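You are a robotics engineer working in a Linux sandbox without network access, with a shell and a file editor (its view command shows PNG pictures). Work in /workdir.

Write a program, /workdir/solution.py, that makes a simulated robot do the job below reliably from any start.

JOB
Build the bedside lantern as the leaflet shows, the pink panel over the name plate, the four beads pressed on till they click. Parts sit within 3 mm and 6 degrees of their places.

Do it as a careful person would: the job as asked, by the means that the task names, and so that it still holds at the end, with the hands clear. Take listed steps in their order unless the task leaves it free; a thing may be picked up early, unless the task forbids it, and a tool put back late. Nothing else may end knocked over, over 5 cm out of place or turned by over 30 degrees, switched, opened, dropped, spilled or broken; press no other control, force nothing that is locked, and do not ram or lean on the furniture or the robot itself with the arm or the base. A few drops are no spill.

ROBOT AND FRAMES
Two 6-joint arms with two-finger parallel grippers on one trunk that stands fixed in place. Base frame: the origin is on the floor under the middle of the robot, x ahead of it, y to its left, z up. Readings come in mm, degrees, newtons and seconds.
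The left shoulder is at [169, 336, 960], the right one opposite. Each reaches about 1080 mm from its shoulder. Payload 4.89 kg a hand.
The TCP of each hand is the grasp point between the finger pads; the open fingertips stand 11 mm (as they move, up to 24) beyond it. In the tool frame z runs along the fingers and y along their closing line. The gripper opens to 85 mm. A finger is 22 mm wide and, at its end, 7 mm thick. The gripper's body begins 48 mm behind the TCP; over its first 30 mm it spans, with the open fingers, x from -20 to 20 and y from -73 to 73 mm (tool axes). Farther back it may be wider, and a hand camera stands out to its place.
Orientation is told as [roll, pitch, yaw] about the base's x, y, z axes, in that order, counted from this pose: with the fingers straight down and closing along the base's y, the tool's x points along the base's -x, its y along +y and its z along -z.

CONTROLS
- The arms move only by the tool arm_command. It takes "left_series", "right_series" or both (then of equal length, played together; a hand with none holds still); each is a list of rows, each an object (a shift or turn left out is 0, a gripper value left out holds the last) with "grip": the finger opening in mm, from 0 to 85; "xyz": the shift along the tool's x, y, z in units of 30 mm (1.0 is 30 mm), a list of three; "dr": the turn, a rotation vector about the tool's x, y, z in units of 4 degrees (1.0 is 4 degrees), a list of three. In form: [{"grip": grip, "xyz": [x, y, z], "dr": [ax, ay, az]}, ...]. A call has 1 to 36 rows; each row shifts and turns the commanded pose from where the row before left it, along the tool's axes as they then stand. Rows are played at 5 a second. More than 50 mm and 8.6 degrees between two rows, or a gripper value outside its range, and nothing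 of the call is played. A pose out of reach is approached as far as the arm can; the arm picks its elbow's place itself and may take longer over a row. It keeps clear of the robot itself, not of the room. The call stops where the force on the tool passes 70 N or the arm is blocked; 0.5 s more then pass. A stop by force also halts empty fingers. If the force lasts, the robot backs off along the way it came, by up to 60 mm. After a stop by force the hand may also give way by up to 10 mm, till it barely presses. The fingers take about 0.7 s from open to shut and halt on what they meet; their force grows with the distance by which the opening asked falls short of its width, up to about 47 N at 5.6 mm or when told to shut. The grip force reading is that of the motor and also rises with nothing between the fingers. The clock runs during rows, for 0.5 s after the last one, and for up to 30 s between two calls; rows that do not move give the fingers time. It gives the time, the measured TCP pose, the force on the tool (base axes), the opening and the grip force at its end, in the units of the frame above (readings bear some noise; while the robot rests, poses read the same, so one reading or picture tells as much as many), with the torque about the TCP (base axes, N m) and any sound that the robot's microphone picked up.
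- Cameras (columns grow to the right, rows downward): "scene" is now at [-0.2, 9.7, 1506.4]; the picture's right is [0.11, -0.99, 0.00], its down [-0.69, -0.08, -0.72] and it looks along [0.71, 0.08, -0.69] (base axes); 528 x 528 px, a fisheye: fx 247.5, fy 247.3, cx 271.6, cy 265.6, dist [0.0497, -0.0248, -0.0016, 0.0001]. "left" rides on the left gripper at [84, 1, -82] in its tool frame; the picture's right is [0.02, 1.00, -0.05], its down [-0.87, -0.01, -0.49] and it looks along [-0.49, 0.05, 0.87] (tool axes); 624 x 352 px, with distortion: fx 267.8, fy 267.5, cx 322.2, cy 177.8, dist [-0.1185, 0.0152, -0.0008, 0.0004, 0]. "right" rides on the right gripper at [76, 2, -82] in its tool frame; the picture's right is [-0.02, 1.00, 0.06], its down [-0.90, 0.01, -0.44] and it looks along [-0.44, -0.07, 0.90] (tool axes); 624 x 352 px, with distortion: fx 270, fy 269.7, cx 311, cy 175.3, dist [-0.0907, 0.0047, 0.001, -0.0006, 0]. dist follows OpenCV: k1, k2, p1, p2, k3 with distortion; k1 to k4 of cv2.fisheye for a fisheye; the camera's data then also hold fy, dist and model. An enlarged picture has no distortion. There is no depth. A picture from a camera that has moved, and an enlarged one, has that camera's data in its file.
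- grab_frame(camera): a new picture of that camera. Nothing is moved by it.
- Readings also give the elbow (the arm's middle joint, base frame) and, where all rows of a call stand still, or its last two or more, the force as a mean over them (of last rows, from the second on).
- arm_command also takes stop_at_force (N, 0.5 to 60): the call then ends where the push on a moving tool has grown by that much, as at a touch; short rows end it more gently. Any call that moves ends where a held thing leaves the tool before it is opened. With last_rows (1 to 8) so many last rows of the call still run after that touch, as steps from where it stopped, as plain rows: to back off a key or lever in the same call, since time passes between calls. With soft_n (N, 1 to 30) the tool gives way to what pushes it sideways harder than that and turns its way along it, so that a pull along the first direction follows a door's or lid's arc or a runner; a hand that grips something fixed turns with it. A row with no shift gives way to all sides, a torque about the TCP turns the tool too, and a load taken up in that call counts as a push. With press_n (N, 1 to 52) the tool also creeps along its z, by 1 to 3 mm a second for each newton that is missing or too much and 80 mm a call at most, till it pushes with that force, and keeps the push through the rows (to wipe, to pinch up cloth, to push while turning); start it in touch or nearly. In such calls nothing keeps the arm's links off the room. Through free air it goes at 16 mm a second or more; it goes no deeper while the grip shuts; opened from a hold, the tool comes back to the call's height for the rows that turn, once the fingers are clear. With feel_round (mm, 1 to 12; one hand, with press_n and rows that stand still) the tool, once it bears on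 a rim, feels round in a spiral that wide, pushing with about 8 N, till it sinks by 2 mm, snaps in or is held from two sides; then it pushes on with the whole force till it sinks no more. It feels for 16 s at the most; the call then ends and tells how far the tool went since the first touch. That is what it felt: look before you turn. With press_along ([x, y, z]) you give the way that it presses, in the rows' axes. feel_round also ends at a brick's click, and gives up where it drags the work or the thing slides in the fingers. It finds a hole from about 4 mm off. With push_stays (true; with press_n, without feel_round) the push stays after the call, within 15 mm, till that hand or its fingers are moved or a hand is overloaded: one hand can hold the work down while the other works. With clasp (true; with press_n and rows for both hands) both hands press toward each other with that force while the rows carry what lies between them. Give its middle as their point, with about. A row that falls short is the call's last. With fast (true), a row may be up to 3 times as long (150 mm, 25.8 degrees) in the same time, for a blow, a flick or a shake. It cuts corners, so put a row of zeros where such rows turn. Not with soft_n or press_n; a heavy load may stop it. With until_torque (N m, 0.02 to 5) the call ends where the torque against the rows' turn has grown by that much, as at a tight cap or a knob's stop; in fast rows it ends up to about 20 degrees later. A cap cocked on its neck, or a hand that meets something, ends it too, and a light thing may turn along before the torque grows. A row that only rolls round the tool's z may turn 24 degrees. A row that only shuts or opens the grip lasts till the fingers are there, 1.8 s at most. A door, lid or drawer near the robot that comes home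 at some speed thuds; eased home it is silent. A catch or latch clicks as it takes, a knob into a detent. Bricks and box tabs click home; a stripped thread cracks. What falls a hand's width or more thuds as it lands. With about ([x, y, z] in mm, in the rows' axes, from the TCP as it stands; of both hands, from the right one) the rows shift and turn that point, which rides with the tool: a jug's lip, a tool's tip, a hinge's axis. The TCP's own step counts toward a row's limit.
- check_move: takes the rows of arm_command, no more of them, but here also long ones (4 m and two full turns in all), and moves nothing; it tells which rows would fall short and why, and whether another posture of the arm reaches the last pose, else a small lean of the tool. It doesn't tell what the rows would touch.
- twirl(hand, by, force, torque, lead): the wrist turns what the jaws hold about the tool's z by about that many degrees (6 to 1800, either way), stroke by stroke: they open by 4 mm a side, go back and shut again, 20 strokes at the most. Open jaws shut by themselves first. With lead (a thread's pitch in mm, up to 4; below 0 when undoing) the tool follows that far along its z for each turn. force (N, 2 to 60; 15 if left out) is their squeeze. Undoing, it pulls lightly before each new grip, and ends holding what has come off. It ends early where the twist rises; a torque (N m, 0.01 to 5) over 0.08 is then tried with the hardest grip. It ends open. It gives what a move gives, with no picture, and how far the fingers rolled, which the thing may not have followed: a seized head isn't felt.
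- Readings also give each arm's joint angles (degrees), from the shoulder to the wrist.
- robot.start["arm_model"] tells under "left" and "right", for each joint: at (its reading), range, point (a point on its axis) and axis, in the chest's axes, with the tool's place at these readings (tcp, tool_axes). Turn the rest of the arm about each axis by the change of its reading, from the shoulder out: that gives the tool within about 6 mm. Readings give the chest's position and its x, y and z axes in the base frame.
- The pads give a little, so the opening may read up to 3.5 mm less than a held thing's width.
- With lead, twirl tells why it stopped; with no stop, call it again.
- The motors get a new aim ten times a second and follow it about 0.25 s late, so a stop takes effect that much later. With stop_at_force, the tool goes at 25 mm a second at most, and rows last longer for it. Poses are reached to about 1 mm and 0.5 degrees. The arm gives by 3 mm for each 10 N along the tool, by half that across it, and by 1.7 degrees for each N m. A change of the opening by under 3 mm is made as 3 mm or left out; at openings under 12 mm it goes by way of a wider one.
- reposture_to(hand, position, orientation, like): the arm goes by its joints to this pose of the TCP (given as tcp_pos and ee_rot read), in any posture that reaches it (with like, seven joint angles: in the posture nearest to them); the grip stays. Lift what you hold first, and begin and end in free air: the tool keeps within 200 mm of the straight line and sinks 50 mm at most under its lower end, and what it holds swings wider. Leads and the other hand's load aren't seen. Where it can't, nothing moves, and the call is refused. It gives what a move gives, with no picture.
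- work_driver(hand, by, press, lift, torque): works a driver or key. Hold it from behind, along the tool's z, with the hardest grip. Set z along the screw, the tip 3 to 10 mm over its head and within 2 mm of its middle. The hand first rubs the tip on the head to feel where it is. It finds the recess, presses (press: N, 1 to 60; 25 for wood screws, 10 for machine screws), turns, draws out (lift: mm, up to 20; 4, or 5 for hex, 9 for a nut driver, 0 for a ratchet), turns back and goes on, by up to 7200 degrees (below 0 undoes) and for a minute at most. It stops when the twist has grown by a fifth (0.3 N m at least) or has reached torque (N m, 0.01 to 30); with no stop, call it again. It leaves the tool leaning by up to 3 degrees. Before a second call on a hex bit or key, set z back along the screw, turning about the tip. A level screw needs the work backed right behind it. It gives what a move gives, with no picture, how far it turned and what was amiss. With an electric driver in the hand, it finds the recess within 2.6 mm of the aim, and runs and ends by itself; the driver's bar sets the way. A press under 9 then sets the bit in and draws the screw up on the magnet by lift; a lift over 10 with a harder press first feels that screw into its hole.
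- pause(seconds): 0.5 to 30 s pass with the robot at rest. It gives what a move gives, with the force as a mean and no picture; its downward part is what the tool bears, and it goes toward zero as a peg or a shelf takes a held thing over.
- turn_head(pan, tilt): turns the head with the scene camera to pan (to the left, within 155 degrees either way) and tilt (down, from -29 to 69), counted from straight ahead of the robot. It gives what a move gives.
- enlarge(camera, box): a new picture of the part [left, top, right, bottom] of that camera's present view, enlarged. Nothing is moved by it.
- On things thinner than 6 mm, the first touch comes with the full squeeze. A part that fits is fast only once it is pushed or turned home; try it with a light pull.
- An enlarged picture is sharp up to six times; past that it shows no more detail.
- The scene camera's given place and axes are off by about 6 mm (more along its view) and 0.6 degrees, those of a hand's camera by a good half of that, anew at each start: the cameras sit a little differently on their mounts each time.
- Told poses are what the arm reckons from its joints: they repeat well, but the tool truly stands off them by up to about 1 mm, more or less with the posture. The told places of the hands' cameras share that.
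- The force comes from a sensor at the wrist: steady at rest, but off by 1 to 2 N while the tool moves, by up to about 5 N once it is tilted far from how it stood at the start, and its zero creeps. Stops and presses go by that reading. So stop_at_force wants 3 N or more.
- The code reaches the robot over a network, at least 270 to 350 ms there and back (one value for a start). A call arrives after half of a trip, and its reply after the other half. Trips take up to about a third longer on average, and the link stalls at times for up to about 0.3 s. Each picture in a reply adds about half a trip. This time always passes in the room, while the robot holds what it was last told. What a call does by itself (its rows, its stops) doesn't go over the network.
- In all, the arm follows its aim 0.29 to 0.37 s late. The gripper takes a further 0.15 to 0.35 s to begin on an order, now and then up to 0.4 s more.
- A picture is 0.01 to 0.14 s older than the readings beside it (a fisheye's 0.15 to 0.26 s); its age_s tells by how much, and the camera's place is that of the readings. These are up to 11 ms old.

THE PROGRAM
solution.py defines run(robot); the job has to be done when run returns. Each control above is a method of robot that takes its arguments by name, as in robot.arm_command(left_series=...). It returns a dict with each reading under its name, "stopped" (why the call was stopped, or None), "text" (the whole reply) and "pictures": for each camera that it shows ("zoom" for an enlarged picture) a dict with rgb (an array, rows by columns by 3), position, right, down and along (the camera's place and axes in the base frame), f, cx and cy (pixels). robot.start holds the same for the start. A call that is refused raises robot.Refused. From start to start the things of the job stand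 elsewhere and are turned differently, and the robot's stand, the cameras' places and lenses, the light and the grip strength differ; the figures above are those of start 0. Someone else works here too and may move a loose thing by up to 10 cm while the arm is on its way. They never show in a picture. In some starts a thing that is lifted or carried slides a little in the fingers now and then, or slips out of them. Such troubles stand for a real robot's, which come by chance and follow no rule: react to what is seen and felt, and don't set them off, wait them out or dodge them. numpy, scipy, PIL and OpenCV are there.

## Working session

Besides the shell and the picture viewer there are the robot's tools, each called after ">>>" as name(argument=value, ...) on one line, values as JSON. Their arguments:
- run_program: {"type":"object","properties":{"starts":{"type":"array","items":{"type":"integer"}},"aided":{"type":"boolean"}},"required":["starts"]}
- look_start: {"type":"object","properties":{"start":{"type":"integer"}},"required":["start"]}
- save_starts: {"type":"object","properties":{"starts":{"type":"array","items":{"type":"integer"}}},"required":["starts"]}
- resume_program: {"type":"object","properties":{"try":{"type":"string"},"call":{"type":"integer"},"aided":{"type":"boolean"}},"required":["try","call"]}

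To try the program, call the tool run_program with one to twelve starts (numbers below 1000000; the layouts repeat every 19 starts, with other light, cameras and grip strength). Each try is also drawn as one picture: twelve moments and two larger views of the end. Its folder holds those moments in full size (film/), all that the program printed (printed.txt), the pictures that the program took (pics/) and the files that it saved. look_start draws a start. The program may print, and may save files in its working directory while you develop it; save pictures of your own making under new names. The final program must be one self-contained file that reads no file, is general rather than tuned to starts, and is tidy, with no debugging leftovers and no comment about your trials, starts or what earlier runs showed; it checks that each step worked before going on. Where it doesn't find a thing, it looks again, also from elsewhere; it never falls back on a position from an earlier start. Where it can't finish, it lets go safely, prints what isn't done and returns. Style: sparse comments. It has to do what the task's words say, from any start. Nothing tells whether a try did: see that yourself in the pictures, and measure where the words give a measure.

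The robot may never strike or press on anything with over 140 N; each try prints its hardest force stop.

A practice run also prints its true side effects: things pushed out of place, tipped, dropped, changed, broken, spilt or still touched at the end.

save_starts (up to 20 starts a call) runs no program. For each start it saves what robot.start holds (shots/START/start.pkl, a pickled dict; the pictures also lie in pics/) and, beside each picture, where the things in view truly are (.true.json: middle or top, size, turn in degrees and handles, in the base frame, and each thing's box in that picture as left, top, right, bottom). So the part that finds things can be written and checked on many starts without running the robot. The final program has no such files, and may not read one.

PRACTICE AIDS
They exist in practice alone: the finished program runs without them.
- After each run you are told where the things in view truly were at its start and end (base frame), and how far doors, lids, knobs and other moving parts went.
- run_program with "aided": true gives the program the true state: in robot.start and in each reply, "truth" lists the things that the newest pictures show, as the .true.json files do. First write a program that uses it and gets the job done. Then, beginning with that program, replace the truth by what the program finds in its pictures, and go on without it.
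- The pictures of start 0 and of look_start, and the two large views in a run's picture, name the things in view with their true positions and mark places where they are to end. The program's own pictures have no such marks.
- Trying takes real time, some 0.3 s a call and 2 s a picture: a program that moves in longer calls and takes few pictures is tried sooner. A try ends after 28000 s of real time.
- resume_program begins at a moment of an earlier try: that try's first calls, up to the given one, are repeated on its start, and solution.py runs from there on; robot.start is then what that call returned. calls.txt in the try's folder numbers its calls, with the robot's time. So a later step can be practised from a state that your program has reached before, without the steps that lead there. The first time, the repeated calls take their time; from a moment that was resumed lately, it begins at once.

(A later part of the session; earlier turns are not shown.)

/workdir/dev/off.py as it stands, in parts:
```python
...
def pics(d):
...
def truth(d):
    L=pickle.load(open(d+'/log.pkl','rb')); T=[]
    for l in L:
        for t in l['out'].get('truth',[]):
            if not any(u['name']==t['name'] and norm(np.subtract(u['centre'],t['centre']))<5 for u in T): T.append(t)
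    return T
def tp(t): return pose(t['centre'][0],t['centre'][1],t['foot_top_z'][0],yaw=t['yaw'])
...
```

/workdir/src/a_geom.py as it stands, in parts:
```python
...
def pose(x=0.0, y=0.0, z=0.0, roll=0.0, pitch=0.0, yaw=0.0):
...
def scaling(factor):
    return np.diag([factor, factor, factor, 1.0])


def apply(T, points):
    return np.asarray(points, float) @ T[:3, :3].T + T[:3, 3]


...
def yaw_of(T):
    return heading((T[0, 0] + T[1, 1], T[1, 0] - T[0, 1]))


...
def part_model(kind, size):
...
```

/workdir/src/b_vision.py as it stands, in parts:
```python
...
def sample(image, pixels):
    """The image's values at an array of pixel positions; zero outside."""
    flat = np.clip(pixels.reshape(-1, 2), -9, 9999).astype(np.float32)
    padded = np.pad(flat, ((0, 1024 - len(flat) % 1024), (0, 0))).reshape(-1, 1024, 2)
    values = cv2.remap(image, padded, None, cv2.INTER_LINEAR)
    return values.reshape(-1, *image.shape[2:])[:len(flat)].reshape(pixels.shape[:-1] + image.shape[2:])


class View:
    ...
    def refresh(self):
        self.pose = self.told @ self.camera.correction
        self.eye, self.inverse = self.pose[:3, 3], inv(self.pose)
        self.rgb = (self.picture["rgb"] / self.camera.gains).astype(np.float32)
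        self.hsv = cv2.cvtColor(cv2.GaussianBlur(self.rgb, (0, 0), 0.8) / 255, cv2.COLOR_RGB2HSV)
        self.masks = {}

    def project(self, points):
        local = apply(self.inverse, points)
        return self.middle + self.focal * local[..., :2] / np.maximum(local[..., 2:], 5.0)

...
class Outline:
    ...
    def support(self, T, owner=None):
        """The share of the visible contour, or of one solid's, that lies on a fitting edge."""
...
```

View /workdir/m.jpg

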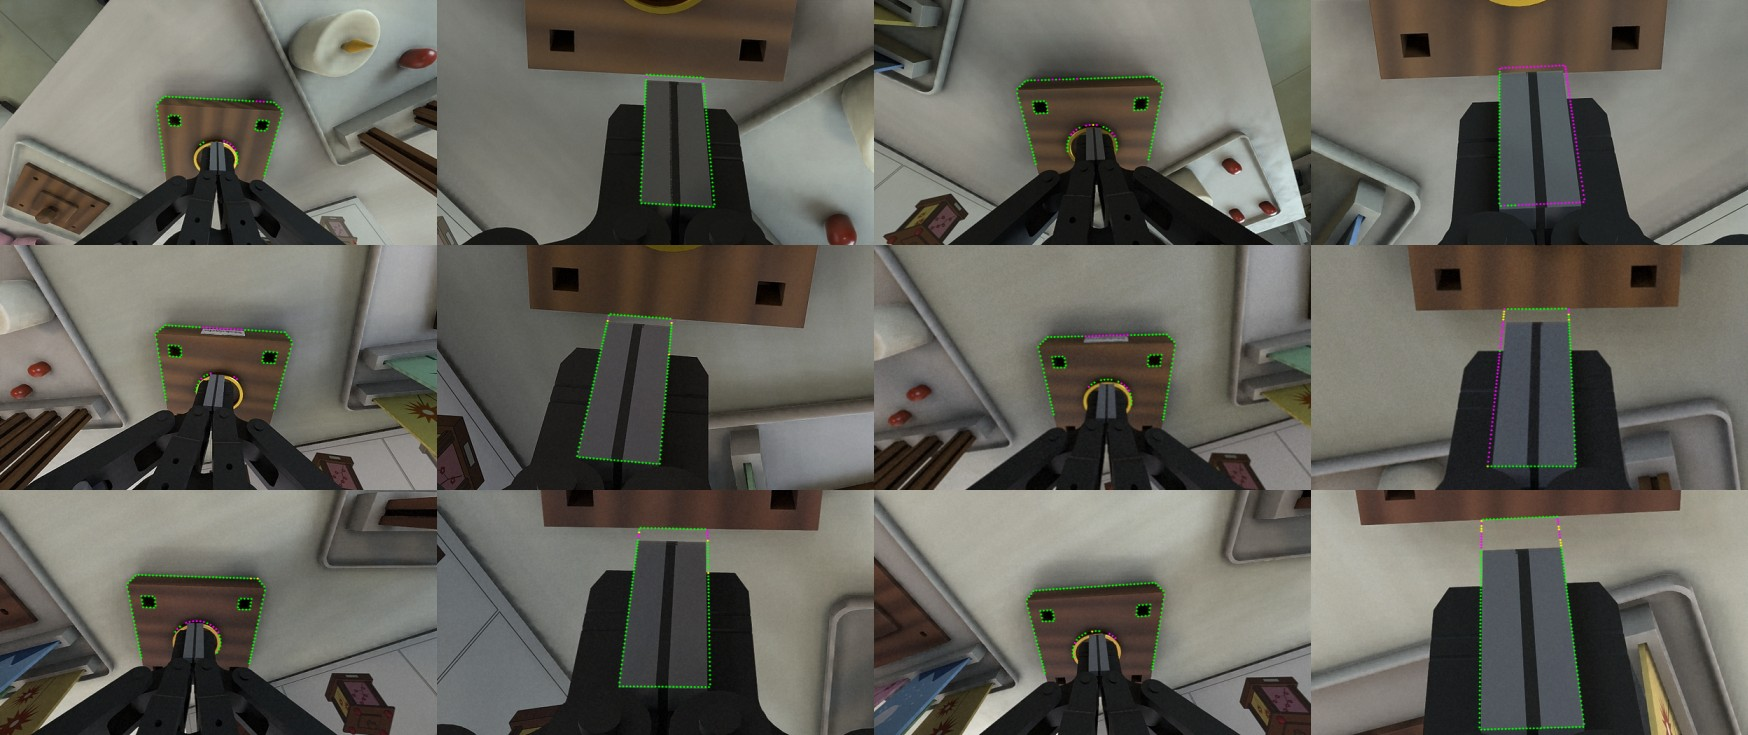

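```bash
cd /workdir; cat >> dev/off.py <<'E'
def calib(V,h,B,s,tags=('cal',)):
    M=part_model('base',s); vs=[v for v in V if v.name==h and v.tag in tags]
    pl=lambda v:(lambda x:v.told@inv(pose(*x[:6]))@inv(v.told)@B@pose(*x[6:9],yaw=x[9])@scaling(1+x[10]))
    x,O=fit([(v,M,pl(v),[]) for v in vs],[3,3,4,.4,.4,.4,5,5,.3,3,.03],10)
    sup=[o.support(pl(v)(x)) for o,v in zip(O,vs)]
    vs[0].camera.correction=pose(*x[:6])
    for v in V:
        if v.name==h: v.refresh()
    return B@pose(*x[6:9],yaw=x[9]),s*(1+x[10]),x,sup
E
cat > dev/t5.py <<'E'
from off import *
for d in sorted(glob.glob('../runs/006_*')):
    V=pics(d); b=[t for t in truth(d) if t['name'].endswith('base')][0]; s=b['size'][0]/132
    for h in('left','right'):
        B,s2,x,sup=calib(V,h,tp(b),s); r=[]
        for v in [v for v in V if v.name==h and v.tag=='fing']:
            ys=np.arange(-4,4,.02); P=np.stack(np.broadcast_arrays(-11,ys[:,None],np.arange(-20,0,.5)[None]),-1)
            g=sample(v.rgb,v.project(apply(v.H,P))).mean((1,2)); w=g<(g.min()+np.median(g))/2; y0=ys[w].mean()
            zs=np.arange(-34,-10,.05); P=np.stack(np.broadcast_arrays(-11,y0+np.arange(-.4,.4,.1)[None],zs[:,None]),-1)
            g=sample(v.rgb,v.project(apply(v.H,P))).mean((1,2)); i=np.flatnonzero(g>g[-100:].mean()+25).max()
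            r+=[y0,zs[i]]
        print(d[-2:],h[0],x[:6],B[:3,3],'%.2f %.2f'%(yaw_of(B),132*s2),np.array(sup),np.array(r))
E
cd dev; python3 t5.py
```

```text
20 l [-2.87  0.06 -5.7   0.16 -0.2   0.02] [646.76  92.68 733.97] 145.93 135.44 [0.97 0.95 0.93] [  0.06 -20.15   0.41 -22.35]
20 r [-0.84  1.   -1.73 -0.13  0.05  0.06] [646.11  91.54 733.99] 145.72 136.21 [0.99 0.93 0.92] [  0.2  -19.25   0.33 -20.9 ]
21 l [-1.01  1.2   2.07 -0.12 -0.2  -0.05] [694.83 192.14 736.01] -35.39 130.47 [0.94 0.97 0.98] [  0.61 -20.45   0.72 -22.75]
21 r [-0.39  1.48  5.3   0.24  0.18  0.07] [695.22 191.98 736.02] -35.48 130.82 [0.98 0.87 0.95] [ -0.08 -20.05   0.12 -20.45]
22 l [ 2.97 -0.27  1.8  -0.24  0.28  0.06] [563.74 141.59 740.01] 120.00 139.95 [0.99 0.99 0.93] [  0.62 -21.05  -0.1  -20.75]
22 r [ 0.76 -1.9  -2.29  0.12  0.39  0.19] [563.65 141.79 740.  ] 119.79 140.19 [0.97 0.94 0.91] [  0.56 -20.2    1.51 -19.8 ]
23 l [ 3.68  0.46 -2.5   0.07  0.01 -0.16] [727.8  -44.18 733.99] -108.81 129.04 [0.98 0.89 0.96] [  0.25 -19.7    0.36 -19.65]
23 r [-0.08  0.31 -0.29 -0.08 -0.35 -0.15] [728.23 -44.31 734.  ] -108.57 129.69 [0.95 0.89 0.97] [  0.84 -20.35   0.24 -22.1 ]
24 l [-1.1  -0.77 -0.83 -0.27 -0.19 -0.04] [781.53 -67.69 739.  ] 99.74 123.54 [0.96 0.98 0.97] [ -0.42 -20.75   0.19 -26.2 ]
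24 r [-3.25  2.27  6.18 -0.35 -0.27 -0.03] [780.99 -67.35 739.02] 99.05 123.54 [0.98 0.96 0.97] [  1.68 -21.4    0.78 -24.45]
25 l [-2.45 -0.78 -0.49  0.01 -0.1   0.05] [589.97 -44.72 747.  ] 152.49 132.36 [0.98 0.98 0.91] [  0.76 -20.     0.58 -21.  ]
25 r [ 0.8  -1.22 -5.71 -0.02  0.24  0.06] [590.05 -44.55 746.98] 152.25 132.56 [0.98 0.97 0.93] [ -0.07 -19.35   0.44 -20.1 ]
27 l [-1.75  2.12 -2.18 -0.47  0.18  0.16] [744.33 -17.   732.98] 72.27 123.79 [0.98 0.94 0.97] [ -0.4  -19.2   -0.08 -22.25]
27 r [-0.88  0.63 -1.75 -0.12  0.28  0.21] [743.86 -17.51 732.99] 72.56 124.33 [0.98 0.98 0.99] [ -0.06 -18.95  -0.5  -25.65]
28 l [ 1.4   0.12 -1.96 -0.05 -0.1  -0.1 ] [611.08  18.99 749.99] 33.02 123.40 [0.97 0.99 0.99] [  0.74 -19.6    0.75 -21.2 ]
28 r [-2.5   1.51  1.47 -0.59  0.04  0.09] [610.87  18.87 750.  ] 33.09 123.76 [0.99 0.87 0.89] [ -0.46 -19.2    0.28 -22.05]Traceback (most recent call last):
  File "/workdir/dev/t5.py", line 10, in <module>
    g=sample(v.rgb,v.project(apply(v.H,P))).mean((1,2)); i=np.flatnonzero(g>g[-100:].mean()+25).max()
                                                           ~~~~~~~~~~~~~~~~~~~~~~~~~~~~~~~~~~~~~~~~^^
    return umr_maximum(a, axis, None, out, keepdims, initial, where)
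ValueError: zero-size array to reduction operation maximum which has no identity
```

```bash
cd /workdir && ls -la . src dev runs && cat src/a_geom.py
```

```text
.:
total 2664
drwxr-xr-x  8 agent agent    4096 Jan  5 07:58 .
drwxr-xr-x 22 root  root     4096 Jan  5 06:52 ..
drwxr-xr-x  2 agent agent    4096 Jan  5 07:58 dev
-rw-r--r--  1 agent agent  244604 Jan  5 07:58 m.jpg
-rw-r--r--  1 agent agent 2426721 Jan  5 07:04 m.png
-rw-r--r--  1 agent agent     622 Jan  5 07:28 mont.py
drwxr-xr-x  2 agent agent    4096 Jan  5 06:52 pics
drwxr-xr-x 19 agent agent    4096 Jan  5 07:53 runs
drwxr-xr-x 21 agent agent    4096 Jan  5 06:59 shots
-rw-r--r--  1 agent agent    5455 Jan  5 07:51 solution.py
drwxr-xr-x  2 agent agent    4096 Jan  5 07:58 src
drwxr-xr-x  3 agent agent    4096 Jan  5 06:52 start0
-rw-r--r--  1 agent agent     698 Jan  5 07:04 summ.py
-rw-r--r--  1 agent agent     827 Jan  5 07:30 summ2.py

dev:
total 56
drwxr-xr-x 2 agent agent 4096 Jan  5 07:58 .
drwxr-xr-x 8 agent agent 4096 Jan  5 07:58 ..
-rw-r--r-- 1 agent agent 2198 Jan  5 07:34 e1.py
-rw-r--r-- 1 agent agent 3695 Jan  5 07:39 e2.py
-rw-r--r-- 1 agent agent 1993 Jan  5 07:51 e3.py
-rw-r--r-- 1 agent agent 3462 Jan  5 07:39 lib0.py
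-rw-r--r-- 1 agent agent 3427 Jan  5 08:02 off.py
-rw-r--r-- 1 agent agent  840 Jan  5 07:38 t1.py
-rw-r--r-- 1 agent agent 1262 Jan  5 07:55 t2.py
-rw-r--r-- 1 agent agent  752 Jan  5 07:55 t3.py
-rw-r--r-- 1 agent agent 1139 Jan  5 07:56 t4.py
-rw-r--r-- 1 agent agent  871 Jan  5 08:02 t5.py
-rw-r--r-- 1 agent agent 4238 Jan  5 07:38 v0.py

runs:
total 76
drwxr-xr-x 19 agent agent 4096 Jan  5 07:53 .
drwxr-xr-x  8 agent agent 4096 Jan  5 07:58 ..
drwxr-xr-x  4 agent agent 4096 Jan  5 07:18 002_start0
drwxr-xr-x  4 agent agent 4096 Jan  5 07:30 003_start1
drwxr-xr-x  4 agent agent 4096 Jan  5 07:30 003_start19
drwxr-xr-x  4 agent agent 4096 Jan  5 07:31 003_start26
drwxr-xr-x  4 agent agent 4096 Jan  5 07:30 003_start5
drwxr-xr-x  4 agent agent 4096 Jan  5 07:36 004_start4
drwxr-xr-x  4 agent agent 4096 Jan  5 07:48 005_start4
drwxr-xr-x  4 agent agent 4096 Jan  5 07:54 006_start20
drwxr-xr-x  4 agent agent 4096 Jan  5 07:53 006_start21
drwxr-xr-x  4 agent agent 4096 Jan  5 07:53 006_start22
drwxr-xr-x  4 agent agent 4096 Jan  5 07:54 006_start23
drwxr-xr-x  4 agent agent 4096 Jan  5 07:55 006_start24
drwxr-xr-x  4 agent agent 4096 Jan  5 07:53 006_start25
drwxr-xr-x  4 agent agent 4096 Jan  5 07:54 006_start27
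drwxr-xr-x  4 agent agent 4096 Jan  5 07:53 006_start28
drwxr-xr-x  4 agent agent 4096 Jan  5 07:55 006_start38
drwxr-xr-x  4 agent agent 4096 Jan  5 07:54 006_start45

src:
total 28
drwxr-xr-x 2 agent agent  4096 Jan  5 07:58 .
drwxr-xr-x 8 agent agent  4096 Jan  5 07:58 ..
-rw-r--r-- 1 agent agent  6186 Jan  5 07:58 a_geom.py
-rw-r--r-- 1 agent agent 11097 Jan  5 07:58 b_vision.py
"""Builds the bedside lantern as its leaflet shows.

Poses are 4x4 matrices in the robot's base frame (mm, degrees). A part's origin is the middle of
its foot. A hand's frame has its origin at the TCP, z toward the wrist and the camera on the -x side.
"""
import itertools

import cv2
import numpy as np
from numpy.linalg import inv, norm
from scipy.ndimage import gaussian_filter1d
from scipy.optimize import minimize
from scipy.spatial import ConvexHull
from scipy.spatial.transform import Rotation

# The kit's measures at its nominal size; the actual size is measured on the base.
BASE_HALF, BASE_TOP, PITCH = 66.0, 28.0, 48.0
TENON, POST_TOP, PIN_TIP = 18.0, 134.0, 150.5
PANEL_HALF, PANEL_TOP = 42.5, 112.0
ROOF_HALF, ROOF_PLATE, ROOF_TOP = 69.0, 8.0, 32.0
CANDLE_BODY, CANDLE_TOP, BEAD_TOP = 46.0, 66.0, 18.5
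TRAY_FLOOR = 4.0
CORNERS = ((1, 1), (-1, 1), (-1, -1), (1, -1))
PANELS = ("blue", "green", "yellow", "pink")

# Least hue, greatest hue and least saturation, with the wood's hue set to 20 degrees.
COLOURS = {
    "wood": (4, 32, 0.24), "brass": (31, 62, 0.52), "red": (-14, 9, 0.42),
    "pink": (-65, -4, 0.15), "yellow": (38, 70, 0.3), "green": (80, 175, 0.13),
    "blue": (190, 245, 0.25),
}


# Geometry

def pose(x=0.0, y=0.0, z=0.0, roll=0.0, pitch=0.0, yaw=0.0):
    angles = np.radians([roll, pitch, yaw])
    (cr, cp, cy), (sr, sp, sy) = np.cos(angles), np.sin(angles)
    return np.array([[cy * cp, cy * sp * sr - sy * cr, cy * sp * cr + sy * sr, x],
                     [sy * cp, sy * sp * sr + cy * cr, sy * sp * cr - cy * sr, y],
                     [-sp, cp * sr, cp * cr, z],
                     [0, 0, 0, 1.0]])


def scaling(factor):
    return np.diag([factor, factor, factor, 1.0])


def apply(T, points):
    return np.asarray(points, float) @ T[:3, :3].T + T[:3, 3]


def raised(T, height):
    return pose(z=height) @ T


def wrap(angle, period=360.0):
    return (angle + period / 2) % period - period / 2


def heading(vector):
    return float(np.degrees(np.arctan2(vector[1], vector[0])))


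def yaw_of(T):
    return heading((T[0, 0] + T[1, 1], T[1, 0] - T[0, 1]))


def tilt_of(T):
    return float(np.degrees(np.arccos(np.clip(T[2, 2], -1, 1))))


def turn_vector(T):
    return Rotation.from_matrix(T[:3, :3]).as_rotvec(degrees=True)


def gap(A, B):
    return float(norm(A[:3, 3] - B[:3, 3]))


def box(xs, ys, zs):
    return np.array(list(itertools.product(xs, ys, zs)), float)


def slab(half, low, high):
    return box((-half, half), (-half, half), (low, high))


def lathe(*profile):
    a = np.linspace(0, 2 * np.pi, 28, endpoint=False)
    return np.vstack([np.c_[r * np.cos(a), r * np.sin(a), np.full_like(a, z)] for r, z in profile])


class Solid:
    """A convex piece of a model or, given a normal, the flat mouth of a hole in that colour."""

    def __init__(self, points, colour=None, weight=1.0, normal=None, dark=False):
        self.points = np.asarray(points, float)
        self.colour, self.weight, self.dark = colour, weight, dark
        self.normal = None if normal is None else np.asarray(normal, float)
        self.centre = self.points.mean(0)
        self.radius = norm(self.points - self.centre, axis=1).max()
        if normal is None:
            self.planes = np.unique(ConvexHull(self.points).equations.round(6), axis=0)

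    def hides(self, eye, points, margin):
        rays = points - eye
        nearest = np.clip(rays @ (self.centre - eye) / (rays * rays).sum(1), 0, 1)
        hidden = norm(eye + rays * nearest[:, None] - self.centre, axis=1) < self.radius + margin
        if hidden.any():
            start = self.planes[:, :3] @ eye + self.planes[:, 3] - margin
            rate = rays[hidden] @ self.planes[:, :3].T + 1e-9
            cross = -start / rate
            enter = np.where(rate < 0, cross, 0).max(1)
            hidden[hidden] = enter < np.where(rate > 0, cross, 1).min(1)
        return hidden


def part_model(kind, size):
    def solid(points, *args, **kwargs):
        return Solid(points * size, *args, **kwargs)

    up = (0, 0, 1)
    corners = [np.array([x * PITCH, y * PITCH, 0]) for x, y in CORNERS]
    if kind == "base":
        return [solid(slab(BASE_HALF, 0, BASE_TOP), "wood"),
                solid(lathe((26.6, BASE_TOP), (26.6, BASE_TOP + 5.7)), "brass", 0.5),
                *(solid(slab(6.2, BASE_TOP, BASE_TOP) + c, "wood", 2, up, True) for c in corners)]
    if kind == "candle":
        return [solid(lathe((21, 0), (22, 1), (22, CANDLE_BODY - 1), (21, CANDLE_BODY)), "wax", 0.3),
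                solid(lathe((1.5, 48), (4.5, 54), (0.7, CANDLE_TOP)), "flame", 2)]
    if kind == "post":
        groove = box((8.8,), (-2.6, 2.6), (TENON, POST_TOP))
        faces = [pose(yaw=a) for a in (0, 90, 180, 270)]
        return [solid(slab(8.9, TENON, POST_TOP), "wood"),
                solid(lathe((3, POST_TOP), (3, PIN_TIP - 5), (1, PIN_TIP)), "brass", 3),
                solid(np.vstack([slab(4.4, 0, 0), slab(5.9, 3, TENON)]), "wood"),
                *(solid(apply(F, groove), "wood", 0.5, F[:3, 0], True) for F in faces)]
    if kind == "roof":
        return [solid(slab(ROOF_HALF, 0, ROOF_PLATE), "wood"),
                solid(slab(29, ROOF_PLATE, 14)),
                solid(lathe((12, 14), (12, 28), (4, ROOF_TOP))),
                *(solid(lathe((3.8, ROOF_PLATE)) + c, "wood", 0.5, up) for c in corners)]
    if kind == "bead":
        return [solid(lathe((8, 0), (9, 1), (9, 12), (8, 15), (5.5, 17.3), (1, BEAD_TOP)), "red")]
    return [solid(box((-PANEL_HALF, PANEL_HALF), (-1.5, 1.5), (0, PANEL_TOP)), kind)]


def tip_length(opening):
    """How far the fingertips stand beyond the TCP."""
    return np.sqrt(57.15 ** 2 - (opening / 2 - 5.5) ** 2) - 33.0


def finger_model(opening):
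    y, z = opening / 2, -tip_length(opening)
    pieces = [box((-11, 11), (y, y + 7.4), (z, z + 37.5)),
              box((-8, 8), (y + 7, y + 14), (z + 7, z + 45)),
              np.vstack([box((-19.5, 19.5), (y + 1.5, y + 14), (z + 39,)),
                         box((-19.5, 19.5), (y + 31,), (z + 50,)),
                         box((-19.5, 19.5), (7, 54 + y * 0.45), (82,))])]
    return [Solid(p * (1, side, 1)) for p in pieces for side in (1, -1)]
```

```bash
cd /workdir && cat src/b_vision.py && cat dev/off.py
```

```text
# Vision

def camera_pose(picture):
    T = np.eye(4)
    left, _, right = np.linalg.svd(np.c_[picture["right"], picture["down"], picture["along"]])
    T[:3, :3], T[:3, 3] = left @ right, picture["position"]
    return T


def ramp(values, middle, width):
    return np.clip((values - middle) / width + 0.5, 0, 1)


def sample(image, pixels):
    """The image's values at an array of pixel positions; zero outside."""
    flat = np.clip(pixels.reshape(-1, 2), -9, 9999).astype(np.float32)
    padded = np.pad(flat, ((0, 1024 - len(flat) % 1024), (0, 0))).reshape(-1, 1024, 2)
    values = cv2.remap(image, padded, None, cv2.INTER_LINEAR)
    return values.reshape(-1, *image.shape[2:])[:len(flat)].reshape(pixels.shape[:-1] + image.shape[2:])


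class View:
    """An undistorted picture with its camera's pose and the bodies that stand in front of it."""

    def __init__(self, picture, camera, blockers=()):
        self.picture, self.camera, self.blockers = picture, camera, list(blockers)
        self.told = camera_pose(picture)
        self.focal, self.middle = picture["f"], np.array([picture["cx"], picture["cy"]])
        self.extent = np.array(picture["rgb"].shape[1::-1])
        self.refresh()

    def refresh(self):
        self.pose = self.told @ self.camera.correction
        self.eye, self.inverse = self.pose[:3, 3], inv(self.pose)
        self.rgb = (self.picture["rgb"] / self.camera.gains).astype(np.float32)
        self.hsv = cv2.cvtColor(cv2.GaussianBlur(self.rgb, (0, 0), 0.8) / 255, cv2.COLOR_RGB2HSV)
        self.masks = {}

    def project(self, points):
        local = apply(self.inverse, points)
        return self.middle + self.focal * local[..., :2] / np.maximum(local[..., 2:], 5.0)

    def on_level(self, pixels, height):
        rays = np.c_[(pixels - self.middle) / self.focal, np.ones(len(pixels))] @ self.pose[:3, :3].T
        return self.eye + rays * ((height - self.eye[2]) / np.minimum(rays[:, 2:], -1e-3))

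    def shows(self, pixels):
        return ((pixels > 4) & (pixels < self.extent - 5)).all(-1)

    def pixel_size(self, points):
        return np.maximum(apply(self.inverse, points)[..., 2], 5.0) / self.focal

    def mask(self, colour):
        """How well each pixel fits a colour, from 0 to 1."""
        if colour not in self.masks:
            hue, saturation, value = np.moveaxis(self.hsv, 2, 0)
            if colour == "wax":
                mask = ramp(-saturation, -0.33, 0.1) * ramp(value, 0.18, 0.1)
            elif colour == "pad":
                mask = ramp(-value, -0.5, 0.2) * (1 - self.mask("wood"))
            elif colour == "flame":
                mask = ramp(-abs(wrap(hue - self.camera.hue_shift - 40)), -17, 6) * ramp(saturation, 0.5, 0.15)
            else:
                low, high, least = COLOURS[colour]
                off = abs(wrap(hue - self.camera.hue_shift - (low + high) / 2))
                mask = ramp(-off, (low - high) / 2, 6) * ramp(saturation, least, least / 3)
                mask *= ramp(saturation * value, 0.04, 0.03)
            self.masks[colour] = mask.astype(np.float32)
        return self.masks[colour]

    def colour_at(self, colour, points):
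        return sample(self.mask(colour), self.project(points))


class Outline:
    """Points on the visible contours of a model, in the model's frame."""

    def __init__(self, view, model, T, blockers=(), spacing=5.0):
        self.view, self.model = view, model
        eye = apply(inv(T), view.eye)
        points, tangents, owners = [np.zeros((0, 3))], [np.zeros((0, 3))], [np.zeros(0, int)]
        for index, solid in enumerate(model):
            if solid.colour is None or not self.faces(solid, eye):
                continue
            pixels = view.project(apply(T, solid.points)).astype(np.float32)
            ring = cv2.convexHull(pixels, returnPoints=False)[:, 0]
            ring = ring if solid.normal is None else ring[::-1]
            after = np.roll(ring, -1)
            lengths = norm(pixels[after] - pixels[ring], axis=1) + 1e-6
            ends = np.cumsum(lengths)
            count = int(np.clip(ends[-1] / spacing, 12, 900 / spacing))
            along = (np.arange(count) + 0.5) / count * ends[-1]
            side = np.searchsorted(ends, along)
            steps = solid.points[after[side]] - solid.points[ring[side]]
            found = solid.points[after[side]] - steps * ((ends[side] - along) / lengths[side])[:, None]
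            free = np.ones(count, bool)
            for other in model:
                if other is not solid and other.normal is None:
                    free &= ~other.hides(eye, found, -0.25)
            points.append(found[free])
            tangents.append(steps[free] / (norm(steps[free], axis=1, keepdims=True) + 1e-9))
            owners.append(np.full(free.sum(), index))
        points, tangents, owners = np.vstack(points), np.vstack(tangents), np.concatenate(owners)
        weights = np.array([solid.weight for solid in model])[owners]
        world = apply(T, points)
        seen = view.shows(view.project(world))
        for other_model, other_pose in [*view.blockers, *blockers]:
            back = inv(other_pose)
            for solid in other_model:
                if solid.normal is None and seen.any():
                    seen[seen] = ~solid.hides(apply(back, view.eye), apply(back, world[seen]), 0.8)
        self.visible = weights[seen].sum() / max(weights.sum(), 1e-6)
        self.points, self.tangents = points[seen], tangents[seen]
        self.owners, self.weights = owners[seen], weights[seen]
        outward = np.cross(self.tangents, self.points - eye)
        self.outward = outward / (norm(outward, axis=1, keepdims=True) + 1e-9)

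    @staticmethod
    def faces(solid, eye):
        if solid.normal is None:
            return True
        sight = eye - solid.centre
        return sight[2] > 0 if solid.normal[2] else sight @ solid.normal > 0.8 * norm(sight[:2]) + 15

    def scores(self, poses, depth):
        """For each pose: how well the model's colours fill the contour and end at it."""
        total, weight = np.zeros(len(poses)), 1e-6
        for index, solid in enumerate(self.model):
            own = self.owners == index
            if solid.normal is not None or solid.colour == "wax" or not own.any():
                continue
            for sign in (1, -1):
                points = self.points[own] - sign * depth * self.outward[own]
                world = points @ poses[:, :3, :3].transpose(0, 2, 1) + poses[:, None, :3, 3]
                total += sign * solid.weight * self.view.colour_at(solid.colour, world).sum(1)
            weight += solid.weight * own.sum()
        return total / weight

    def snap(self, T, reach):
        """Finds the picture's edge across the contour at each point, within reach (mm)."""
        view, world = self.view, apply(T, self.points)
        pixels = view.project(world)
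        along = view.project(apply(T, self.points + 0.1 * self.tangents)) - pixels
        along /= norm(along, axis=1, keepdims=True) + 1e-9
        self.across = np.c_[along[:, 1], -along[:, 0]]
        self.grain = view.pixel_size(world)
        self.span = np.clip(reach / self.grain, 2.5, 70)
        steps = np.arange(-int(self.span.max()) - 6, int(self.span.max()) + 7)
        line = pixels[:, None] + self.across[:, None] * steps[:, None]
        profile = np.mean([sample(view.rgb, line + k * along[:, None]) for k in (-2, -1, 0, 1, 2)], 0)
        slope = gaussian_filter1d(profile, 1.0, axis=1, order=1)
        strength = norm(slope, axis=2) * view.shows(line)
        fitness = np.zeros_like(strength)
        for index, solid in enumerate(self.model):
            own = self.owners == index
            if own.any():
                colour = sample(view.mask(solid.colour), line[own])
                inside = np.maximum(np.roll(colour, 2, 1), np.roll(colour, 4, 1))
                if solid.dark:
                    fitness[own] = inside * (slope[own].sum(2) < 0)
                elif solid.normal is not None or solid.colour in ("wax", "pad"):
                    fitness[own] = inside
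                else:
                    fitness[own] = inside * (1 - 0.8 * np.roll(colour, -3, 1))
        peak = (strength >= np.roll(strength, 1, 1)) & (strength > np.roll(strength, -1, 1))
        quality = np.sqrt(np.clip(strength - 1.2, 0, 25)) * fitness * peak
        near = np.clip(1 - 0.5 * (steps / self.span[:, None]) ** 2, 0, 1) * (abs(steps) <= self.span[:, None])
        rows, best = np.arange(len(pixels)), (quality * near)[:, 1:-1].argmax(1) + 1
        before, top, after = (strength[rows, best + k] for k in (-1, 0, 1))
        shift = np.clip(0.5 * (before - after) / np.minimum(before - 2 * top + after, -1e-6), -1, 1)
        self.edges = pixels + self.across * (steps[best] + shift)[:, None]
        self.trust = np.clip(quality[rows, best] / 1.8, 0, 1) * (near[rows, best] > 0)

    def misses(self, T):
        return ((self.view.project(apply(T, self.points)) - self.edges) * self.across).sum(1)

    def support(self, T, owner=None):
        """The share of the visible contour, or of one solid's, that lies on a fitting edge."""
        own = self.weights * (1 if owner is None else self.owners == owner)
        if np.count_nonzero(own) < 4:
            return 0.0
        close = abs(self.misses(T)) < np.maximum(1.2, 0.5 / self.grain)
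        return float((close * self.trust) @ own / own.sum())


def fit(items, spread, reach=5.0):
    """Fits numbers, each within about its spread of zero, so that the models meet their edges.

    An item is (view, model, function from the numbers to the model's pose, blockers).
    Gives the numbers and the items' outlines.
    """
    spread = np.asarray(spread, float)
    x, free = np.zeros(len(spread)), np.flatnonzero(spread)
    for distance in (reach, 0.7 * reach, 0.4 * reach, min(0.25 * reach, 1.5), 0.6):
        outlines = [Outline(view, model, place(x), blockers) for view, model, place, blockers in items]
        used = [(o, item[2]) for o, item in zip(outlines, items) if len(o.points)]
        if not used:
            break
        for outline, place in used:
            outline.snap(place(x), distance)

        def misses(numbers):
            return np.concatenate([o.misses(place(numbers)) for o, place in used])

        trust = np.concatenate([o.trust * o.weights for o, _ in used])
        span = np.concatenate([o.span for o, _ in used])
        noise = np.concatenate([np.maximum(1.0, 0.25 / o.grain) for o, _ in used])
        start = misses(x)
        slopes = np.array([misses(x + 0.01 * spread * (np.arange(len(x)) == i)) - start for i in free]).T * 100
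        step = np.zeros(len(free))
        for tolerance in (1, 0.5, 0.3, 0.2, 0.15, 0.15):
            weight = trust / noise ** 2 / (1 + ((start + slopes @ step) / (0.3 + tolerance * span)) ** 2)
            step = -np.linalg.solve(slopes.T @ (slopes * weight[:, None]) + np.eye(len(free)),
                                    slopes.T @ (start * weight) + x[free] / spread[free])
        x[free] += step * spread[free]
    return x, outlines
import sys,glob,pickle,json,time
for _f in sorted(glob.glob('/workdir/src/[a-y]_*.py')): exec(compile(open(_f).read(),_f,'exec'))
np.set_printoptions(precision=2,suppress=True,linewidth=170)
class Cam:
    def __init__(s): s.correction=np.eye(4); s.gains=np.ones(3); s.hue_shift=0
def balance0(v):
    p=v.picture['rgb'][::4,::4].reshape(-1,3).astype(float); g=np.ones(3)
    for t in(.35,.2,.15):
        q=p/g; m=(np.ptp(q,axis=1)<t*q.max(1))&(q.max(1)>70)&(p.max(1)<245); g=np.median(p[m]/p[m].mean(1,keepdims=True),0)
    v.camera.gains=g/[1.025,1.02,.955]; v.refresh()
    h=v.hsv.reshape(-1,3); m=(h[:,0]<34)&(h[:,1]>.3)&(h[:,1]<.6)&(h[:,2]>.15); v.camera.hue_shift=np.median(h[m,0])-20; v.refresh()
def pics(d):
    L=pickle.load(open(d+'/log.pkl','rb')); fs=sorted(glob.glob(d+'/pics/*_zoom.png'),key=lambda f:int(f.split('/')[-1].split('_')[0])); out=[]; last=None
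    cams={c:Cam() for c in('left','right','scene')}
    for l in L:
        if 'clock' in l['out']: last=l['out']
        if l['call']=='enlarge':
            f=fs[len(out)]; p=dict(l['out']['pictures']['zoom']); p['rgb']=cv2.imread(f)[...,::-1]
            c=l['args']['camera']; v=View(p,cams[c]); v.tag=l['tag']; v.file=f; v.name=c; v.read=last; v.truth=l['out'].get('truth'); out.append(v)
            if c!='scene':
                v.H=pose(*last[c+'_tcp_pos'],*last[c+'_ee_rot']); v.op=last[c+'_opening']; v.blockers=[(finger_model(v.op),v.H)]
    done=set()
    for v in out:
        if v.name not in done and v.tag in('sbase','cal','base0','posts','bead'): balance0(v); done.add(v.name)
    for v in out: v.refresh()
    return out
def truth(d):
    L=pickle.load(open(d+'/log.pkl','rb')); T=[]
    for l in L:
        for t in l['out'].get('truth',[]):
            if not any(u['name']==t['name'] and norm(np.subtract(u['centre'],t['centre']))<5 for u in T): T.append(t)
    return T
def tp(t): return pose(t['centre'][0],t['centre'][1],t['foot_top_z'][0],yaw=t['yaw'])
def draw(v,ots,sc=1):
    im=cv2.resize(np.ascontiguousarray(v.rgb[...,::-1]*1.25).clip(0,255).astype(np.uint8),None,fx=sc,fy=sc,interpolation=cv2.INTER_CUBIC)
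    for o,T in ots:
        if not len(o.points): continue
        ok=(abs(o.misses(T))<np.maximum(1.2,.5/o.grain))*o.trust if hasattr(o,'edges') else np.ones(len(o.points))
        for u,k in zip(v.project(apply(T,o.points)),ok):
            if abs(u).max()<3000: cv2.circle(im,tuple((((u+.5)*sc-.5)*16).astype(int).tolist()),14,(0,255,0) if k>.6 else (0,255,255) if k>.15 else (255,0,255),-1,cv2.LINE_AA,shift=4)
    return im
def show(ims,n=3,sc=1):
    ims=[cv2.resize(i,None,fx=sc,fy=sc,interpolation=cv2.INTER_AREA) for i in ims]
    h=max(i.shape[0] for i in ims); w=max(i.shape[1] for i in ims)
    ims=[np.pad(i,((0,h-i.shape[0]),(0,w-i.shape[1]),(0,0))) for i in ims]
    while len(ims)%n: ims.append(ims[0]*0)
    cv2.imwrite('/workdir/m.jpg',np.vstack([np.hstack(ims[i:i+n]) for i in range(0,len(ims),n)]),[1,90])
def calib(V,h,B,s,tags=('cal',)):
    M=part_model('base',s); vs=[v for v in V if v.name==h and v.tag in tags]
    pl=lambda v:(lambda x:v.told@inv(pose(*x[:6]))@inv(v.told)@B@pose(*x[6:9],yaw=x[9])@scaling(1+x[10]))
    x,O=fit([(v,M,pl(v),[]) for v in vs],[3,3,4,.4,.4,.4,5,5,.3,3,.03],10)
    sup=[o.support(pl(v)(x)) for o,v in zip(O,vs)]
    vs[0].camera.correction=pose(*x[:6])
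    for v in V:
        if v.name==h: v.refresh()
    return B@pose(*x[6:9],yaw=x[9]),s*(1+x[10]),x,sup
```

```bash
cd /workdir && cat dev/lib0.py && cat dev/e3.py && cat mont.py
```

```text
import numpy as np, cv2, pickle, time
from scipy.spatial.transform import Rotation as Rot
DOWN=np.diag([-1.,1.,-1.])
def rz(a): return Rot.from_euler('z',a,degrees=True).as_matrix()
def ori(yaw,pitch=0,roll=0): return Rot.from_euler('xyz',[roll,pitch,yaw],degrees=True).as_matrix()@DOWN
def wrap(a,p=360): return (a+p/2)%p-p/2
def proj(c,P):
    d=np.array(P,float)-c['position']; v=np.array([d@c['right'],d@c['down'],d@c['along']])
    k=c.get('dist')
    if c.get('model')=='fisheye':
        r=np.hypot(v[0],v[1]); th=np.arctan2(r,v[2])
        t=th*(1+k[0]*th**2+k[1]*th**4+k[2]*th**6+k[3]*th**8)
        return np.array([c['cx']+c['f']*t*v[0]/r,c['cy']+c['fy']*t*v[1]/r])
    x,y=v[0]/v[2],v[1]/v[2]; r2=x*x+y*y
    g=1+k[0]*r2+k[1]*r2*r2 if k is not None else 1
    return np.array([c['cx']+c['f']*x*g,c['cy']+c['f']*y*g])
LOG=[]
class Rec:
    def __init__(s,r): s.r=r; s.start=r.start; s.Refused=r.Refused; s.n=0; s.tag=''
    def __getattr__(s,n):
        def f(**k):
            t=time.time()
            o=getattr(s.r,n)(**k); s.n+=1
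            LOG.append(dict(n=s.n,call=n,tag=s.tag,args={a:b for a,b in k.items() if 'series' not in a},real=time.time()-t,out={a:(b if a!='pictures' else {c:{x:y for x,y in p.items() if x!='rgb'} for c,p in b.items()}) for a,b in o.items()}))
            return o
        return f
class Arm:
    def __init__(s,robot,h):
        s.r=robot; s.h=h; s.read(robot.start)
        c=robot.start['pictures'][h]
        s.cam={k:v for k,v in c.items() if k!='rgb'}
        s.cam['position']=s.R.T@(c['position']-s.p)
        for k in('right','down','along'): s.cam[k]=s.R.T@c[k]
    def read(s,o):
        s.p=np.array(o[s.h+'_tcp_pos']); e=o[s.h+'_ee_rot']; s.R=ori(e[2],e[1],e[0]); s.o=o
    def rows(s,p,R,grip,step,rs):
        rv=Rot.from_matrix(s.R.T@R).as_rotvec(degrees=True)
        n=int(max(1,np.ceil(np.linalg.norm(p-s.p)/step),np.ceil(np.linalg.norm(rv)/rs)))
        rows=[]
        for i in range(n):
            Ri=s.R@Rot.from_rotvec(rv*i/n,degrees=True).as_matrix()
            r=dict(xyz=(Ri.T@(p-s.p)/n/30).tolist(),dr=(rv/n/4).tolist())
            if grip is not None: r['grip']=grip
            rows.append(r)
        return rows
    def cmd(s,rows,tag='',**k):
        o=s.r.arm_command(**{s.h+'_series':rows},**k); h=s.h; s.o=o
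        if o['stopped']: s.p=np.array(o[h+'_tcp_pos'])
        extra=[l[:60] for l in o['text'].split('\n') if not l.startswith(('left','right','clock','chest','head'))]
        print(s.r.n,tag,h[0],o[h+'_tcp_pos'],o[h+'_ee_rot'],'F',o[h+'_ft_force'],'op',o[h+'_opening'],extra or '')
        return o
    def go(s,p,R=None,grip=None,step=40,rs=8,tag='',**k):
        p=np.array(p,float); R=s.R if R is None else R
        rows=s.rows(p,R,grip,step,rs)+[{}]*2; s.p=p; s.R=R
        while rows:
            o=s.cmd(rows[:36],tag+' to '+str(np.round(p,1).tolist()),**k); rows=rows[36:]
            if o['stopped']: break
        return o
    def grip(s,g): return s.cmd([dict(grip=g)],'grip %g'%g)
    def zoom(s,P,z,tag='',tool=False):
        q=np.array(P,float) if tool else s.R.T@(np.array(P,float)-s.p)
        u=proj(s.cam,q); w,h=312/z,176/z
        u=np.clip(u,[w,h],[624-w,352-h])
        s.r.tag=tag
        o=s.r.enlarge(camera=s.h,box=[int(round(v)) for v in(u[0]-w,u[1]-h,u[0]+w,u[1]+h)])
        print(s.r.n,'zoom',tag); s.r.tag=''
        return o
def run(robot):
    try: main(Rec(robot))
    finally: pickle.dump(LOG,open('log.pkl','wb')); print(' '*2500)
def main(r):
    L,R=Arm(r,'left'),Arm(r,'right')
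    T=list(r.start['truth'])
    for A,sg in((L,1),(R,-1)):
        A.go([400,560*sg,1110],ori(0),step=48)
    r.turn_head(pan=0,tilt=45)
    o=r.grab_frame(camera='scene'); cam=o['pictures']['scene']
    T+=[t for t in o['truth'] if not any(t['centre']==u['centre'] for u in T)]
    g=lambda *n:[t for t in T if t['name'].endswith(n)]
    def sz(P,h,tag):
        u=proj(cam,P); r.tag=tag; r.enlarge(camera='scene',box=[int(u[0]-h),int(u[1]-h),int(u[0]+h),int(u[1]+h)]); r.tag=''
    b=g('base')[0]; B=np.array(b['centre']); z0=b['foot_top_z'][0]
    PT=np.mean([t['centre'] for t in g('post','bead','candle')],0); QT=np.mean([t['centre'] for t in g('panel','roof')],0)
    sz([700,1,800],150,'wide'); sz(B+[190,0,110],70,'leaf'); sz(B,44,'sbase'); sz(PT,52,'sposts'); sz(QT,52,'spanels')
    for A,sg in((L,1),(R,-1)):
        def go(P,z,R,**k):
            d=np.array(P[:2])-[60,420*sg]; m=np.hypot(np.sqrt(805**2-(z-718)**2)+100,134); d*=min(1,m/np.linalg.norm(d))
            A.go([60+d[0],420*sg+d[1],z],R,step=48,rs=8.5,**k)
        y=wrap(b['yaw']+20*sg,90)-20*sg
        for k,(dy,h) in enumerate(((90*sg,230),(0,90),(-90*sg,170))):
            go(B-rz(y+dy)@[40,0,0],z0+h,ori(y+dy),grip=0); A.zoom(B+[0,0,10],(h+60)/150,'cal')
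            if k!=1: A.zoom([11,0,8],4,'fing',tool=True)
        go(A.p,z0+300,A.R,grip=85)
        mine=PT if (PT[1]-QT[1])*sg>0 else QT
        go(mine-[50,0,0],z0+300,ori(0)); A.zoom([0,0,100],1,'over',tool=True)
        if mine is PT:
            t=g('post')[1]; go(t['centre'],z0+215,ori(wrap(t['yaw'],90)),grip=40); A.zoom(np.array(t['centre'])+[0,0,50],2,'post')
            t=g('candle')[0]; go(t['centre'],z0+215,ori(0),grip=70); A.zoom(np.array(t['centre']),3,'candle')
        else:
            t=g('panel')[1]; go(t['centre'],z0+180,ori(wrap(t['yaw'],180)),grip=25); A.zoom(np.array(t['centre'])+[0,0,50],1.7,'panel')
        go(A.p,z0+300,A.R)
        if sg>0: A.go([400,560*sg,1110],step=48)
import cv2,numpy as np,sys
# usage: mont.py ncols scale files...
n=int(sys.argv[1]); sc=float(sys.argv[2]); fs=sys.argv[3:]
ims=[]
for f in fs:
    im=cv2.imread(f); im=cv2.resize(im,None,fx=sc,fy=sc,interpolation=cv2.INTER_CUBIC if sc>1 else cv2.INTER_AREA)
    cv2.putText(im,f.split('/')[-1][:-4],(3,12),0,0.4,(0,255,255),1); ims.append(im)
h=max(i.shape[0] for i in ims); w=max(i.shape[1] for i in ims)
ims=[np.pad(i,((0,h-i.shape[0]),(0,w-i.shape[1]),(0,0))) for i in ims]
while len(ims)%n: ims.append(np.zeros_like(ims[0]))
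cv2.imwrite('m.jpg',np.vstack([np.hstack(ims[i:i+n]) for i in range(0,len(ims),n)]),[1,88])
```

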